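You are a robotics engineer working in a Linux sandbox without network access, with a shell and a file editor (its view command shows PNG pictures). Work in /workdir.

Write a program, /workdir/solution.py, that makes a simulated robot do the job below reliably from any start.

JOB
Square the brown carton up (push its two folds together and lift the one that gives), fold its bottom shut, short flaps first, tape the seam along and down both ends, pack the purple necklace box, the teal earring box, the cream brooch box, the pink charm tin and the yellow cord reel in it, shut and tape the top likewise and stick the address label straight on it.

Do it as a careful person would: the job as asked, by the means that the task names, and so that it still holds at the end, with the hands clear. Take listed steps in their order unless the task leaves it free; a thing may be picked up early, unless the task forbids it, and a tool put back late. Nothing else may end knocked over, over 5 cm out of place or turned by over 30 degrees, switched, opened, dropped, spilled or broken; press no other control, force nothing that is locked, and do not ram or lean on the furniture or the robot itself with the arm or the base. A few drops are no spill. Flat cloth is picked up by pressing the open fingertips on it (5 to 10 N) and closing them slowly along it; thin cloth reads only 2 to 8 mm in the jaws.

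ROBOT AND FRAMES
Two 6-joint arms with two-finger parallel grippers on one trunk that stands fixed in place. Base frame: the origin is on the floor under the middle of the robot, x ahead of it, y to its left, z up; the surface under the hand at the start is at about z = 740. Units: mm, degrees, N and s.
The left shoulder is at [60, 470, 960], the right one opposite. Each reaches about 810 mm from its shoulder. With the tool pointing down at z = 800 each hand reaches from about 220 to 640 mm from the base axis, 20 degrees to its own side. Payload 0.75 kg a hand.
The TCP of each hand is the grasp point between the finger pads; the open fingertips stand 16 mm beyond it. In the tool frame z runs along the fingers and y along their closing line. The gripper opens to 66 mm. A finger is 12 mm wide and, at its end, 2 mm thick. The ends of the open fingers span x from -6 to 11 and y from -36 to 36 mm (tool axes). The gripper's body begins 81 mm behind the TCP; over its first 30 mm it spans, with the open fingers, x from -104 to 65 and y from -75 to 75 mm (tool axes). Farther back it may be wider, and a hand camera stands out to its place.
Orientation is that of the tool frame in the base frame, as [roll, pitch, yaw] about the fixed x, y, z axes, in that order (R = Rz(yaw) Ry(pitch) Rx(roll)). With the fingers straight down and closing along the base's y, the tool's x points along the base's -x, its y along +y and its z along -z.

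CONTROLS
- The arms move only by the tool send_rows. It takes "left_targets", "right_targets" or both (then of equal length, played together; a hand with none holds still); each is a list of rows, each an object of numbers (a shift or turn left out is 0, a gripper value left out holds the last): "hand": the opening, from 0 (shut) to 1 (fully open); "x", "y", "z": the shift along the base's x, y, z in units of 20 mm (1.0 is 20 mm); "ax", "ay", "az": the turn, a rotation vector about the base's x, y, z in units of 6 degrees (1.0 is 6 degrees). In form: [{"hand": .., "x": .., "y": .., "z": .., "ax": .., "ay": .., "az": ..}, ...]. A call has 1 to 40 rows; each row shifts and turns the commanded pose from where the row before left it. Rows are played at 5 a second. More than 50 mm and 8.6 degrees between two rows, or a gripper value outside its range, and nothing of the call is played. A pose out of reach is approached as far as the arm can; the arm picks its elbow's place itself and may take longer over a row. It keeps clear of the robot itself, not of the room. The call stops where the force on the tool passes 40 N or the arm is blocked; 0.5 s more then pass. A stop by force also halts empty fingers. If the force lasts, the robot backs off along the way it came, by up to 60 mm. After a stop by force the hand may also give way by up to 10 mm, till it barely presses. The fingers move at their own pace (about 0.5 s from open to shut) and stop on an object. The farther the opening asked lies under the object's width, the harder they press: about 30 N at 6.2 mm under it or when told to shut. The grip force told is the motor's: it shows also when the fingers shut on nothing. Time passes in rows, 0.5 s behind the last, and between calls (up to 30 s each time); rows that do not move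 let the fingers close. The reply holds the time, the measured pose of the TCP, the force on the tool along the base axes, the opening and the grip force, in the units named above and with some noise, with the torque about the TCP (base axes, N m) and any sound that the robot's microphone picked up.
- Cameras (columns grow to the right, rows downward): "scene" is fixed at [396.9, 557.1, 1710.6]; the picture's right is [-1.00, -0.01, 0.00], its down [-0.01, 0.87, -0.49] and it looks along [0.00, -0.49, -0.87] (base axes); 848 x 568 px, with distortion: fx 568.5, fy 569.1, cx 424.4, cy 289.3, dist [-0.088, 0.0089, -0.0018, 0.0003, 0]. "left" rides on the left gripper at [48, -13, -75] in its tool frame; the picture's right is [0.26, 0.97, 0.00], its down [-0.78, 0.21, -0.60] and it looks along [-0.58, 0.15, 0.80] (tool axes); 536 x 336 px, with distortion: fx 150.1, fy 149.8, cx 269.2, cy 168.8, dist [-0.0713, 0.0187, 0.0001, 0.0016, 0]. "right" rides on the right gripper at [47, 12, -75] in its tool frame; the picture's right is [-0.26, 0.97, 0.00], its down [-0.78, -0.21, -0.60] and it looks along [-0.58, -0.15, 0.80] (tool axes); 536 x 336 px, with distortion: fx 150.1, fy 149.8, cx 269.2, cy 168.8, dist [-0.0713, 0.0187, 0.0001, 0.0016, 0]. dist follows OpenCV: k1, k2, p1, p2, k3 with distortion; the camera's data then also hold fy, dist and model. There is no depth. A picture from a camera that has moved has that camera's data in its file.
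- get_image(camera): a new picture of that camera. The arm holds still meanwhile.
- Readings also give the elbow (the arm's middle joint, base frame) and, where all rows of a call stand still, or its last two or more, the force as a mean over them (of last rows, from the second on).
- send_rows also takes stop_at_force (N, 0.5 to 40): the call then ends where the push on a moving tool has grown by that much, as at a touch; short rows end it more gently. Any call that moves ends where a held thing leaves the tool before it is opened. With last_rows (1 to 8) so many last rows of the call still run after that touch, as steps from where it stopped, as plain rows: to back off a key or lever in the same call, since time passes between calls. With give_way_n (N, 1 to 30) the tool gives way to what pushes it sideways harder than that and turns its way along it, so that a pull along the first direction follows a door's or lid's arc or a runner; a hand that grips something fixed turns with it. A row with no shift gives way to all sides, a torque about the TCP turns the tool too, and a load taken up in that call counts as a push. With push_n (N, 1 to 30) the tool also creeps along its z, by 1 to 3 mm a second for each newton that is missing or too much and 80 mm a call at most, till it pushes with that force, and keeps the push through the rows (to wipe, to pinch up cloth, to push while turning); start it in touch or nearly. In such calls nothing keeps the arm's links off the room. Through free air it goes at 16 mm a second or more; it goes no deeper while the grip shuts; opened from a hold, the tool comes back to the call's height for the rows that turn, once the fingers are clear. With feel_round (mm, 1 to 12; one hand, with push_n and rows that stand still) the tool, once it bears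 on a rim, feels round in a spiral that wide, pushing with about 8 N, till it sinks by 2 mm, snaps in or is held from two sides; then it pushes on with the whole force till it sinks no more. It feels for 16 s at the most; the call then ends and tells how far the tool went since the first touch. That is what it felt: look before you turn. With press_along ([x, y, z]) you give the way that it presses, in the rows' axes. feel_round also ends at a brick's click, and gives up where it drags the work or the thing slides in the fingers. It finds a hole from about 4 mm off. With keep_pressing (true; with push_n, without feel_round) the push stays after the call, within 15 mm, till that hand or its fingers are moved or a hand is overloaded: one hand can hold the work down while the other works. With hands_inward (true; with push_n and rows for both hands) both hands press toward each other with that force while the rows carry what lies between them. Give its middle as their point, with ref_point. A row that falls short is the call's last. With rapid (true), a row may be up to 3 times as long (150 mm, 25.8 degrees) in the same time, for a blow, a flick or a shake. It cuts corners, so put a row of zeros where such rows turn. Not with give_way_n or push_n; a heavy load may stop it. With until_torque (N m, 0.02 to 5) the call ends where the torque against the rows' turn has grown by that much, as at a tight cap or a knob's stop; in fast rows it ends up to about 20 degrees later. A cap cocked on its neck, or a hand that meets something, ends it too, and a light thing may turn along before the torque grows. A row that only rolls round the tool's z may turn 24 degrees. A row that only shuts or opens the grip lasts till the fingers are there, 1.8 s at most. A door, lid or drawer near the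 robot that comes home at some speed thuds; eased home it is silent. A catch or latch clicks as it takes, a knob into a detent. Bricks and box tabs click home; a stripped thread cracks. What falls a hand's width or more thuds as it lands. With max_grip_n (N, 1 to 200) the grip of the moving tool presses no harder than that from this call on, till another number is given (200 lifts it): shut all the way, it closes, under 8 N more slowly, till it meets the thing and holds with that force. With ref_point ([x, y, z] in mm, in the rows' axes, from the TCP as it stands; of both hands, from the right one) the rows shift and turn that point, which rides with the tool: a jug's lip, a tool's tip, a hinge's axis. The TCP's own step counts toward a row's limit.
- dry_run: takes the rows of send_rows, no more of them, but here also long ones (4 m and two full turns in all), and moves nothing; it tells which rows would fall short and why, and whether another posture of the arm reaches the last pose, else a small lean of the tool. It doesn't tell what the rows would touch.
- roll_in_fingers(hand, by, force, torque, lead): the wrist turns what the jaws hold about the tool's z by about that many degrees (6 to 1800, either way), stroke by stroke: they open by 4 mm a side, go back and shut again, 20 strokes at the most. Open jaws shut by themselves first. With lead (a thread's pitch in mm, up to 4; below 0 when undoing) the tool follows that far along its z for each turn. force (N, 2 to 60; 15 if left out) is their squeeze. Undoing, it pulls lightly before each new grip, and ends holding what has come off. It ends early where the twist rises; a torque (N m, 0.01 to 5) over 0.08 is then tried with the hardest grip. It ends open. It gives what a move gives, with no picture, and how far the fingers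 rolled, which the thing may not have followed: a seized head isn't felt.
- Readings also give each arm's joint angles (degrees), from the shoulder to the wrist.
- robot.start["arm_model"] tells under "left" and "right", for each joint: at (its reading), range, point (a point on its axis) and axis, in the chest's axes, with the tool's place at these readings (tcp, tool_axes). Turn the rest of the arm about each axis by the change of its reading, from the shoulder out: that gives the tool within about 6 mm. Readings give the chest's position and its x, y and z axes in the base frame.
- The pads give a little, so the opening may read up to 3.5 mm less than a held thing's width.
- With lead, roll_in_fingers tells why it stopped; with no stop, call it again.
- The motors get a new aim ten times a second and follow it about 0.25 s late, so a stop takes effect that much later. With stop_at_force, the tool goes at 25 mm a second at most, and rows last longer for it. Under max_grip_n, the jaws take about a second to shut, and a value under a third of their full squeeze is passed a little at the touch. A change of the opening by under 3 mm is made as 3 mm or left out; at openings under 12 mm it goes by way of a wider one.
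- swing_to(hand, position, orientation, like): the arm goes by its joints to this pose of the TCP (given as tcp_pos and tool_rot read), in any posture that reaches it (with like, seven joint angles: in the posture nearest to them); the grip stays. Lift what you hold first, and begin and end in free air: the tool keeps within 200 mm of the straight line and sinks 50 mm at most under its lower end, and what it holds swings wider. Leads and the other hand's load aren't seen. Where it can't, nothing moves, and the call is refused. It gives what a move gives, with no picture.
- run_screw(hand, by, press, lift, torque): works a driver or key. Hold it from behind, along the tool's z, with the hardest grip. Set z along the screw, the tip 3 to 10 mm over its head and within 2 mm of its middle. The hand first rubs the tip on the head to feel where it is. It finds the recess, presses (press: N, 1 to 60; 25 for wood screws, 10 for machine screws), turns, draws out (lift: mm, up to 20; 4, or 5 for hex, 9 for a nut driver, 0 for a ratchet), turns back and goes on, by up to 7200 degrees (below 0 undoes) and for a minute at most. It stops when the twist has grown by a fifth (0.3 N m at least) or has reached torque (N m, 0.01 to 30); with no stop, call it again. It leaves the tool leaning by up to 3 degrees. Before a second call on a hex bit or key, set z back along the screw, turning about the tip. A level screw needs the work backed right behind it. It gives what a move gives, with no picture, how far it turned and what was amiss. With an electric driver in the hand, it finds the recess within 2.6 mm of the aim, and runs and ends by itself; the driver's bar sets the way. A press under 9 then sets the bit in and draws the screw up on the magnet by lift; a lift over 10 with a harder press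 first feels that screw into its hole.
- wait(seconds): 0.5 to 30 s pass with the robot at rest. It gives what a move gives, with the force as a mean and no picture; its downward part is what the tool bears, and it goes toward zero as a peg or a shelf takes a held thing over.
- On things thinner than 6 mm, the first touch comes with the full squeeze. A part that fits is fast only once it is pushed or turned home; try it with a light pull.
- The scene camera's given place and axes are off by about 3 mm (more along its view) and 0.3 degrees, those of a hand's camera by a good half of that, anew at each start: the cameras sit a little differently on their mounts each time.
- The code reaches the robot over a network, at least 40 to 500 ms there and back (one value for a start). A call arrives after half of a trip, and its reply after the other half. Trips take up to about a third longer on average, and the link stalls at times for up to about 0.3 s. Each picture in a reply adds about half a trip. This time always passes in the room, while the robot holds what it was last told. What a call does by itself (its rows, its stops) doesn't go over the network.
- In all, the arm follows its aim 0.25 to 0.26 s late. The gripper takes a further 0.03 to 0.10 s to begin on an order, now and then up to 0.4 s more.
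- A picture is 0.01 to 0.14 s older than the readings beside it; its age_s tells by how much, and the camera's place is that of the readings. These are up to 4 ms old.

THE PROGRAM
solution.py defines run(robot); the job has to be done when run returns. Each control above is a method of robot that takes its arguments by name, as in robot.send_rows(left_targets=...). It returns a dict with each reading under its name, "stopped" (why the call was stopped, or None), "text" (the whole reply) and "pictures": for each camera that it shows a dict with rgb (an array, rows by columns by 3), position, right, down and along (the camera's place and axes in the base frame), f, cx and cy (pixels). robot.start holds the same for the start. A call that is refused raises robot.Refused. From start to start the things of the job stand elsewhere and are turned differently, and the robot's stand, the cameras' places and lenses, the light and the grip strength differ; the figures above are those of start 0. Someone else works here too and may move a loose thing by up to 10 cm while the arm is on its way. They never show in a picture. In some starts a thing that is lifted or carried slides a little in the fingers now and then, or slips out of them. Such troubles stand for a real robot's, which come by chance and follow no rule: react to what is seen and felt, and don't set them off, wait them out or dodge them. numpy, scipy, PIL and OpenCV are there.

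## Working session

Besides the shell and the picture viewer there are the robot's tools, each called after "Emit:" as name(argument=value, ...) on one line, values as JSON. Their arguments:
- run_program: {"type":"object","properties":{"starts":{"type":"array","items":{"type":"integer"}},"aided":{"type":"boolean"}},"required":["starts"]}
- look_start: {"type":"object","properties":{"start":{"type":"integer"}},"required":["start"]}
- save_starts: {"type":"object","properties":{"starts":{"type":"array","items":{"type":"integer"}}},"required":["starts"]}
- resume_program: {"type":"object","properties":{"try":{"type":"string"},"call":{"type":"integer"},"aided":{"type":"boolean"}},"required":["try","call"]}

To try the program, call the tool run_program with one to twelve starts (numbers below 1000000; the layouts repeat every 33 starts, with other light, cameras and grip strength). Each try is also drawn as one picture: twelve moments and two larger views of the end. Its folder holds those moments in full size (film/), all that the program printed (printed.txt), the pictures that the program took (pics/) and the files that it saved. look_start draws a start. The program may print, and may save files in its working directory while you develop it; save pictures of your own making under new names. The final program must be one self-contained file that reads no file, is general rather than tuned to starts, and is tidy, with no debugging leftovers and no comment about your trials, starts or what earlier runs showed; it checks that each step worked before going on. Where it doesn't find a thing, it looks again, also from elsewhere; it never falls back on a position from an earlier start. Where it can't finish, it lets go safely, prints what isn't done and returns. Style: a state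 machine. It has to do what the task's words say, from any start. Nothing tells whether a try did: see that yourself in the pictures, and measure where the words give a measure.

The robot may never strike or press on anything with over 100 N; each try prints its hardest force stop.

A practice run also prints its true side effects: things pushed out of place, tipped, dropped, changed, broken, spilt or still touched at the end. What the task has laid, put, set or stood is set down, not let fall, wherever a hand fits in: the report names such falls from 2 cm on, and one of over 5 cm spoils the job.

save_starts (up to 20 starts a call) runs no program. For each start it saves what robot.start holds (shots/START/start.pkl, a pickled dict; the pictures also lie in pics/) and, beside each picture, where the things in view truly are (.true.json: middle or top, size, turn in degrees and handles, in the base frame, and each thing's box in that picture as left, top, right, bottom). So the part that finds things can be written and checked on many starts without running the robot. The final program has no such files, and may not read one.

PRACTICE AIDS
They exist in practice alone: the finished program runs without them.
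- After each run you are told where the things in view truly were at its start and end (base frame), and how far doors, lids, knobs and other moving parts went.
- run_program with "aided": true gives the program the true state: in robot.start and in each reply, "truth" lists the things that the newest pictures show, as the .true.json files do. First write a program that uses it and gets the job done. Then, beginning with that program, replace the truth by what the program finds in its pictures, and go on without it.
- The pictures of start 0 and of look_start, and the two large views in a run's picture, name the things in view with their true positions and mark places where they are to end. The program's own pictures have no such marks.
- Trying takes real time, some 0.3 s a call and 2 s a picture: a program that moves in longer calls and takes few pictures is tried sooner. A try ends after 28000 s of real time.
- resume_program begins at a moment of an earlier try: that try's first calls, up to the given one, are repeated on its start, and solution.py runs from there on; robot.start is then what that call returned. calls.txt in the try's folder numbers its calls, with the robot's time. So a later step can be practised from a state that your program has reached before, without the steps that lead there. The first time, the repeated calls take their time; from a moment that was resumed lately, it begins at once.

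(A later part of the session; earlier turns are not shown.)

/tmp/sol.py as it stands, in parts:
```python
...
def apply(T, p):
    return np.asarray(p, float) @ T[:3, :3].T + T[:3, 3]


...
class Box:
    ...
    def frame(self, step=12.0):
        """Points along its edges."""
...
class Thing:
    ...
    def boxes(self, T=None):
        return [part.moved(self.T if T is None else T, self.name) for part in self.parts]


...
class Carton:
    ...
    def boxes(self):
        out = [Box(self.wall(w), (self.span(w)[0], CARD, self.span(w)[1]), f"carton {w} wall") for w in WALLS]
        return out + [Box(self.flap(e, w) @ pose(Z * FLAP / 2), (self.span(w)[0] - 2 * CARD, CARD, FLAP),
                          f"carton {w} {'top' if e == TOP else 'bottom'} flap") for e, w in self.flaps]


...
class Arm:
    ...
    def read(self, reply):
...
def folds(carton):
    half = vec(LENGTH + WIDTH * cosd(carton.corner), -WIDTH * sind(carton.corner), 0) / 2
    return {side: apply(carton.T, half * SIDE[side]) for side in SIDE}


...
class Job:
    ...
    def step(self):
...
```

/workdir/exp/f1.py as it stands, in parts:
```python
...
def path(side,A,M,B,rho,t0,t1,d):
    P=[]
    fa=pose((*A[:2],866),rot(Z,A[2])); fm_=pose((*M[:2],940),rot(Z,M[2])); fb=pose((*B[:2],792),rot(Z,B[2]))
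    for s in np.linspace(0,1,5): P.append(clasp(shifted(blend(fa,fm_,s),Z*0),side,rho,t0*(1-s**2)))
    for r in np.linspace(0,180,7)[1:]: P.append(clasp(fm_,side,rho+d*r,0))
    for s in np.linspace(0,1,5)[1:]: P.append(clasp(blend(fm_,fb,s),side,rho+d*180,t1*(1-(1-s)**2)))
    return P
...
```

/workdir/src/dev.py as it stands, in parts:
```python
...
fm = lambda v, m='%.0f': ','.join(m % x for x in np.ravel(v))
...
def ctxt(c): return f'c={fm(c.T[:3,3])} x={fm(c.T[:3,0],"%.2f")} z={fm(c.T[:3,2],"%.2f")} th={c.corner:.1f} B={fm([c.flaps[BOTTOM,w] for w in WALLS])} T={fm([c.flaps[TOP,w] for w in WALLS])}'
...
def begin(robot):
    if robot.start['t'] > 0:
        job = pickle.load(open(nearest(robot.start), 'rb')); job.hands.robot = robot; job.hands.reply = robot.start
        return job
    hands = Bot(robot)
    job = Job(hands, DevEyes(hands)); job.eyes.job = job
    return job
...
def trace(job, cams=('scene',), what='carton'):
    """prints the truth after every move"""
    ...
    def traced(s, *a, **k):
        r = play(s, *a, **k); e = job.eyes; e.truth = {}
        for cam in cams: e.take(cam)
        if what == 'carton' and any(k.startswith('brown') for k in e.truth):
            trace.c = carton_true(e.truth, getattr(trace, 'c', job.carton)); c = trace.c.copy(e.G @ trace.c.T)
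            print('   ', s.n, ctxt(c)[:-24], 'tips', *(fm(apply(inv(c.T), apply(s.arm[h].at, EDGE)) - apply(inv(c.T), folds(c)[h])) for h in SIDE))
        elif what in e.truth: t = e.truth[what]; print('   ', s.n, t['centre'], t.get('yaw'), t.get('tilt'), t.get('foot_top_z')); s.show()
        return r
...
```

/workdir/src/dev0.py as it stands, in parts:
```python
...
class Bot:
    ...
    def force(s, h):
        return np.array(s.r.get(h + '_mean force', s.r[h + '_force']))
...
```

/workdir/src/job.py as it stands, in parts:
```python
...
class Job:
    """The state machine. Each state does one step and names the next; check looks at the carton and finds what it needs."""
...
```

View /workdir/v/m.png

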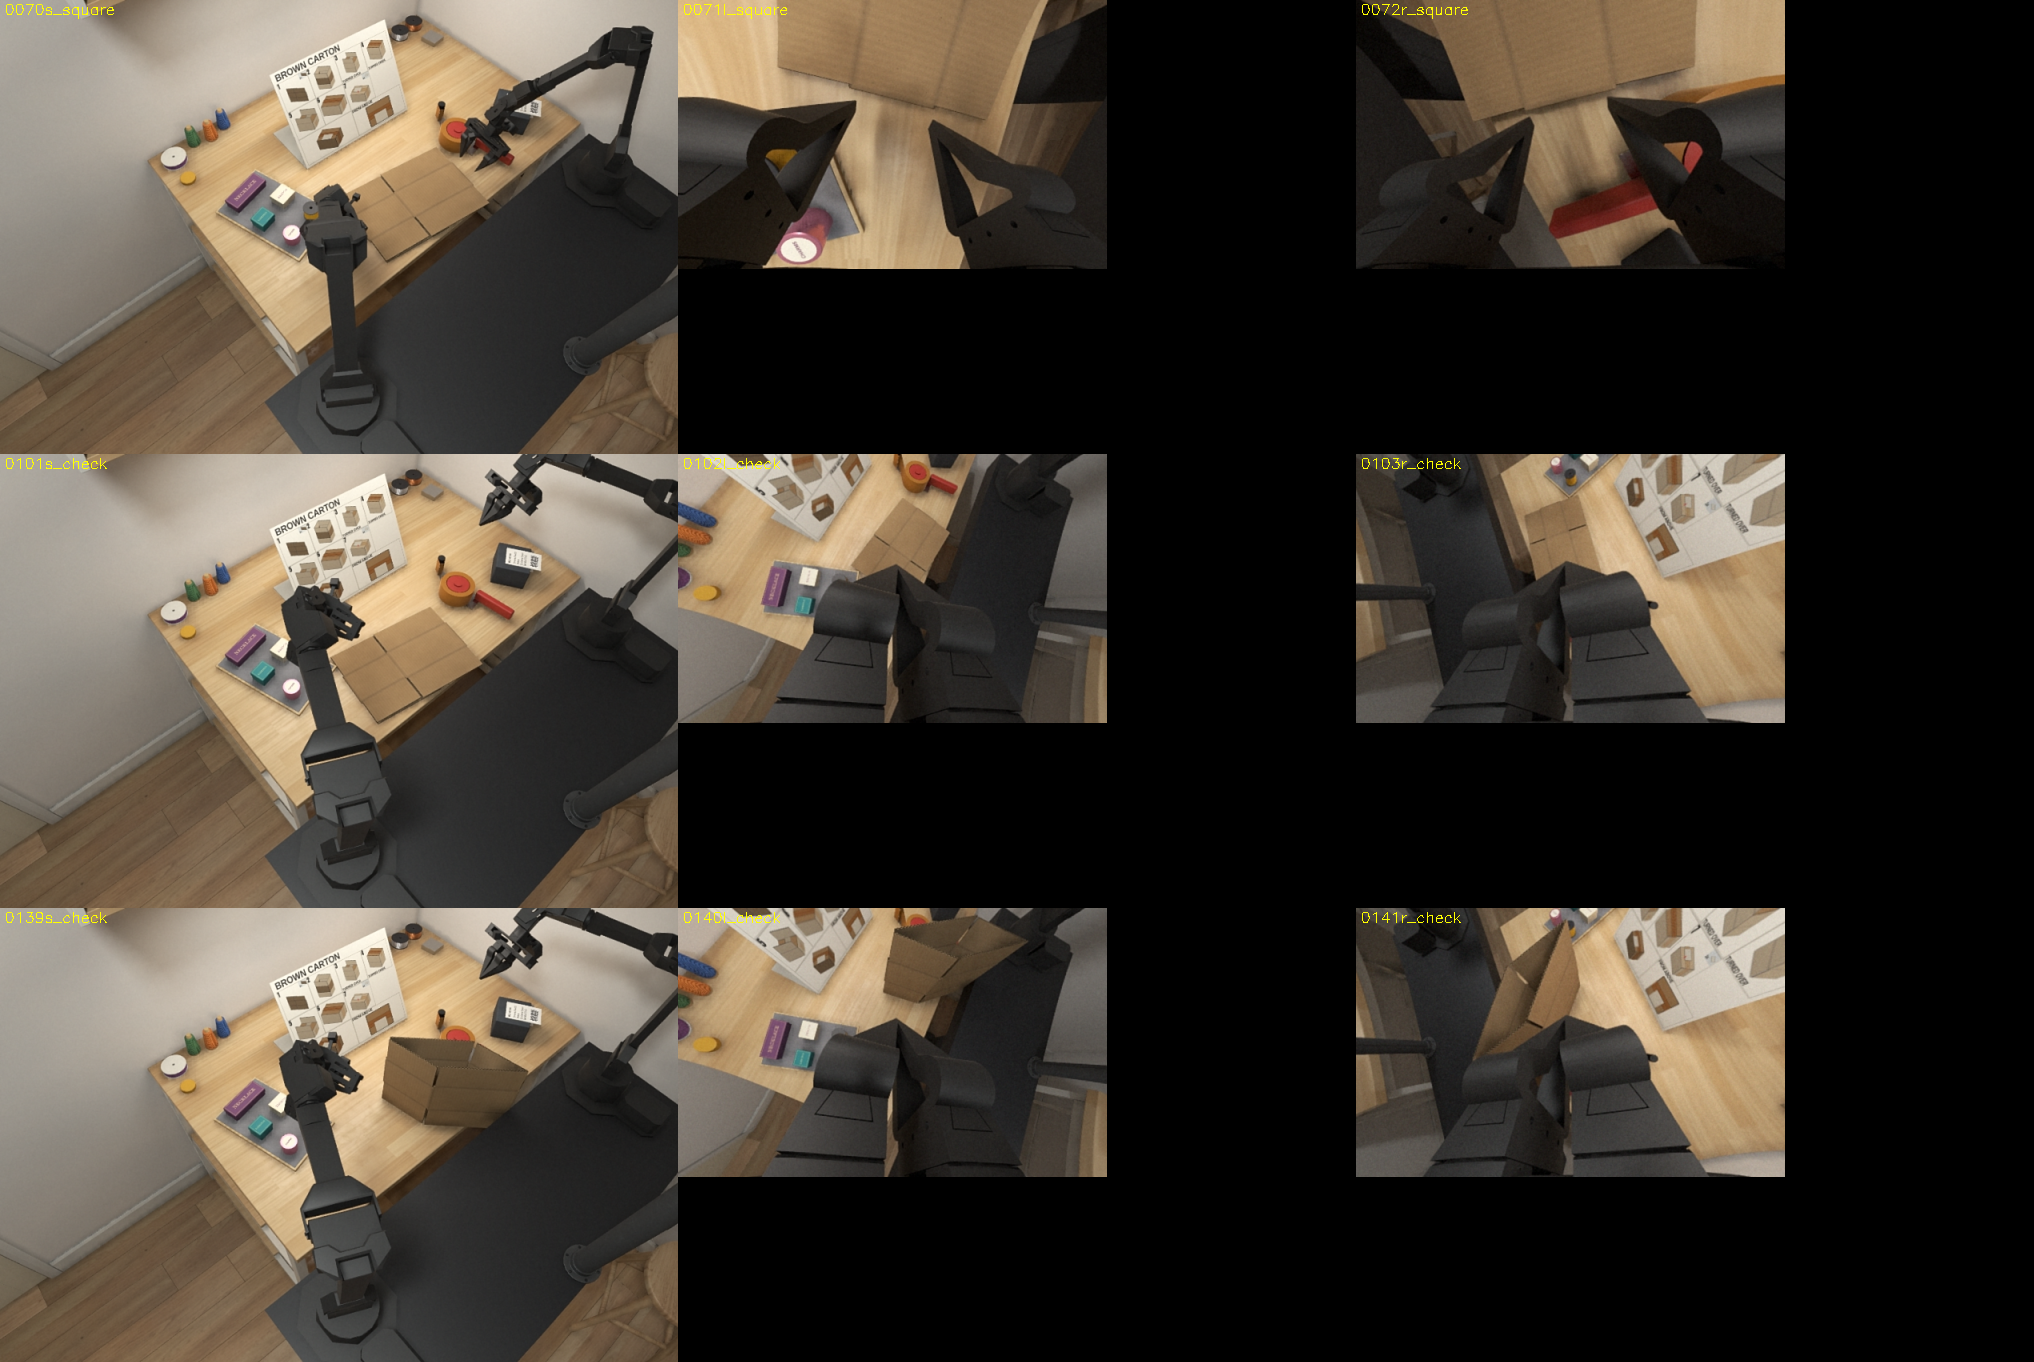

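```bash
cd /workdir
python3 - <<'E'
s=open('/workdir/src/dev.py').read()
s=s.replace("""print('   ', s.n, ctxt(c)[:-24], 'tips', *(fm(apply(inv(c.T), apply(s.arm[h].at, EDGE)) - apply(inv(c.T), folds(c)[h])) for h in SIDE))""","""print('   ', s.n, f'c={fm(c.T[:3,3])} roll={np.degrees(np.arcsin(c.T[2,0])):.0f} tip={np.degrees(np.arcsin(c.T[2,2])):.0f} th={c.corner:.0f} low={min(b.frame(300)[:,2].min() for b in c.boxes()):.0f}', 'tips', *(fm(apply(inv(c.T), apply(s.arm[h].at, EDGE + Y * y)) - apply(inv(c.T), folds(c)[h])) for h in SIDE for y in (33, -33)), 'F', *(fm(s.arm[h].force[1:]) for h in SIDE))""")
open('/workdir/src/dev.py','w').write(s)
E
cat > solution.py <<'E'
import sys; sys.path[:0]=['/workdir/src','/workdir/exp']
from vt import *
def run(robot):
    j=begin(robot); trace(j); Job.note=lambda *a: None
    j.step()
E
```

```text
(no output)
```

Emit:
resume_program(try="104_start13", call=67, aided=true)

```text
start 13: the program ran to its end; ended at 195 s after 40 calls; force stops 0; side effects: none; picture: runs/105_start13/film.png
truly, at the start (base frame, mm): brown carton middle [424.0, 11.0, 742.0], turned -93.0 degrees; purple necklace box middle [709.0, 307.0, 765.0], turned -75.0 degrees; brown carton inside top [380.0, 13.0, 818.0], turned -93.0 degrees; teal earring box middle [599.0, 322.0, 767.0], turned -75.0 degrees; cream brooch box middle [628.0, 233.0, 766.0], turned -75.0 degrees; pink charm tin middle [504.0, 292.0, 768.0], turned -72.0 degrees; yellow cord reel middle [533.0, 202.0, 769.0], turned -72.0 degrees; address label middle [393.0, -562.0, 815.0], turned -56.0 degrees; brown carton back bottom flap middle [328.0, -135.0, 751.0], turned to 0.0 degrees (shut 90.0, open 0.0); brown carton front bottom flap middle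 [336.0, 15.0, 742.0], turned to 0.0 degrees (shut 90.0, open 0.0); brown carton back wall middle [417.0, -139.0, 751.0], turned to 178.0 degrees (shut 90.0, open 0.0); brown carton left bottom flap middle [341.0, 50.0, 748.0], turned to 0.0 degrees (shut 90.0, open 0.0); brown carton left wall middle [426.0, 46.0, 748.0], turned to 2.0 degrees (shut 90.0, open 0.0); brown carton back top flap middle [505.0, -144.0, 751.0], turned to 0.0 degrees (shut 90.0, open 0.0); brown carton front top flap middle [513.0, 6.0, 742.0], turned to 0.0 degrees (shut 90.0, open 0.0); brown carton left top flap middle [511.0, 41.0, 748.0], turned to 0.0 degrees (shut 90.0, open 0.0)
truly, at the end (base frame, mm): brown carton middle [390.0, 32.0, 742.0], turned -96.0 degrees; purple necklace box middle [709.0, 307.0, 765.0], turned -75.0 degrees; brown carton inside top [345.0, 36.0, 818.0], turned -96.0 degrees; teal earring box middle [599.0, 322.0, 767.0], turned -75.0 degrees; cream brooch box middle [628.0, 233.0, 766.0], turned -75.0 degrees; pink charm tin middle [504.0, 292.0, 768.0], turned -72.0 degrees; yellow cord reel middle [533.0, 202.0, 769.0], turned -72.0 degrees; address label middle [393.0, -562.0, 815.0], turned -56.0 degrees; brown carton left wall middle [394.0, 67.0, 748.0], turned to 2.0 degrees (shut 90.0, open 0.0); brown carton left top flap middle [478.0, 57.0, 749.0], turned to -0.5 degrees (shut 90.0, open 0.0); brown carton left bottom flap middle [309.0, 76.0, 748.0], turned to -0.1 degrees (shut 90.0, open 0.0); brown carton back wall middle [373.0, -117.0, 751.0], turned to 178.0 degrees (shut 90.0, open 0.0); brown carton front top flap middle [478.0, 22.0, 742.0], turned to 0.9 degrees (shut 90.0, open 0.0); brown carton front bottom flap middle [301.0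, 41.0, 742.0], turned to 0.5 degrees (shut 90.0, open 0.0); red tape gun middle [431.0, -346.0, 769.0], turned 8.0 degrees; brown carton back bottom flap middle [285.0, -108.0, 751.0], turned to 0.0 degrees (shut 90.0, open 0.0)
truly, parts that move: brown carton back bottom flap turns from 90 (shut) to 0 (open) degrees: 0 at the start, 0 to 0 on the way, 0 at the end; brown carton front bottom flap turns from 90 (shut) to 0 (open) degrees: 0 at the start, 0 to 0.5 on the way, 0.5 at the end; brown carton back wall turns from 90 (shut) to 0 (open) degrees: 178 at the start, 169.9 to 178 on the way, 178 at the end; brown carton left bottom flap turns from 90 (shut) to 0 (open) degrees: 0 at the start, -0.1 to 0 on the way, -0.1 at the end; brown carton left wall turns from 90 (shut) to 0 (open) degrees: 2 at the start, 2 to 10.1 on the way, 2 at the end; brown carton back top flap turns from 90 (shut) to 0 (open) degrees: 0 at the start, 0 to 0 on the way, 0 at the end; brown carton front top flap turns from 90 (shut) to 0 (open) degrees: 0 at the start, 0 to 0.9 on the way, 0.9 at the end; brown carton left top flap turns from 90 (shut) to 0 (open) degrees: 0 at the start, -0.5 to 0 on the way, -0.5 at the end
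    69 c=383,-61,746 roll=-0 tip=-0 th=2 low=740 tips 10,42,-35 11,43,31 -9,38,35 -10,38,-31 F 8,5 -0,5
    75 c=383,-61,746 roll=0 tip=0 th=2 low=740 tips 11,10,-34 11,10,32 -11,5,33 -12,6,-33 F 7,6 -2,5
    77 c=383,-61,746 roll=0 tip=0 th=2 low=740 tips 9,15,-33 8,14,33 -9,10,36 -9,10,-30 F 0,-9 2,-7
    79 c=383,-61,746 roll=0 tip=0 th=2 low=740 tips 7,7,-31 7,7,35 -9,0,36 -9,-0,-30 F 2,5 -0,6
    81 c=383,-61,746 roll=0 tip=0 th=2 low=740 tips 7,3,-31 8,4,35 -9,-3,36 -9,-3,-30 F 3,6 -3,4
    83 c=383,-61,746 roll=0 tip=0 th=2 low=740 tips 8,3,-31 8,3,35 -9,-4,36 -9,-4,-30 F 6,10 -6,12
    85 c=383,-61,746 roll=0 tip=0 th=2 low=740 tips 8,3,-30 8,3,36 -9,-4,37 -8,-4,-29 F 9,14 -10,22
    87 c=383,-61,746 roll=0 tip=0 th=2 low=740 tips 6,4,-28 6,5,38 -8,0,36 -8,-0,-30 F 2,-7 2,-9
    89 c=383,-61,746 roll=0 tip=0 th=2 low=740 tips 6,4,-28 6,5,38 -5,-0,36 -5,-1,-30 F 2,-6 -5,5
    91 c=383,-61,746 roll=0 tip=0 th=2 low=740 tips 6,5,-28 5,5,38 -2,-2,35 -2,-2,-31 F 3,-7 -5,6
    93 c=384,-56,746 roll=0 tip=0 th=2 low=740 tips 1,5,-28 0,5,38 -2,-2,36 -2,-2,-30 F 2,-7 -5,5
    95 c=384,-53,746 roll=0 tip=-0 th=2 low=740 tips -2,4,-29 -3,5,37 -2,-2,36 -2,-2,-30 F 2,-7 -5,5
    97 c=386,-53,746 roll=0 tip=-0 th=2 low=740 tips -3,5,-29 -4,6,37 -2,-2,32 -2,-2,-34 F 8,-3 -13,6
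    99 c=388,-53,748 roll=-0 tip=-0 th=2 low=740 tips -2,5,-29 -6,7,37 -1,1,24 -1,-0,-42 F 5,-3 -8,-11
    101 c=385,-52,750 roll=-1 tip=-0 th=2 low=741 tips -3,4,-29 -7,6,37 -1,1,22 -1,0,-44 F 8,-3 -11,-8
    103 c=383,-52,753 roll=0 tip=-0 th=7 low=740 tips -2,4,-29 -7,7,37 -1,1,22 -1,-0,-44 F 15,0 -13,-10
    105 c=380,-50,760 roll=3 tip=-1 th=10 low=739 tips -2,5,-29 -7,7,36 -2,2,26 -1,-0,-40 F 19,-11 -15,-9
    107 c=381,-44,746 roll=0 tip=0 th=2 low=740 tips -29,41,-33 -33,42,33 2,39,26 4,38,-39 F 2,-9 -0,-9
square: a hand has slipped off its fold
```

```bash
cd /workdir; wc -l src/*.py; ls runs | tail -20
```

```text
   239 src/arms.py
   173 src/bodies.py
    34 src/camtools.py
   176 src/dev.py
   104 src/dev0.py
   102 src/edges.py
   294 src/eyes.py
   174 src/geom.py
   940 src/job.py
    63 src/mock.py
   192 src/room.py
   167 src/sight.py
    62 src/vision0.py
   165 src/ways.py
  2885 total
097_start2
098_start8
099_start8
100_start8
101_start6
102_start6
103_start6
104_start12
104_start13
104_start14
104_start15
104_start16
104_start17
104_start18
104_start19
104_start20
104_start21
104_start22
104_start23
105_start13
```

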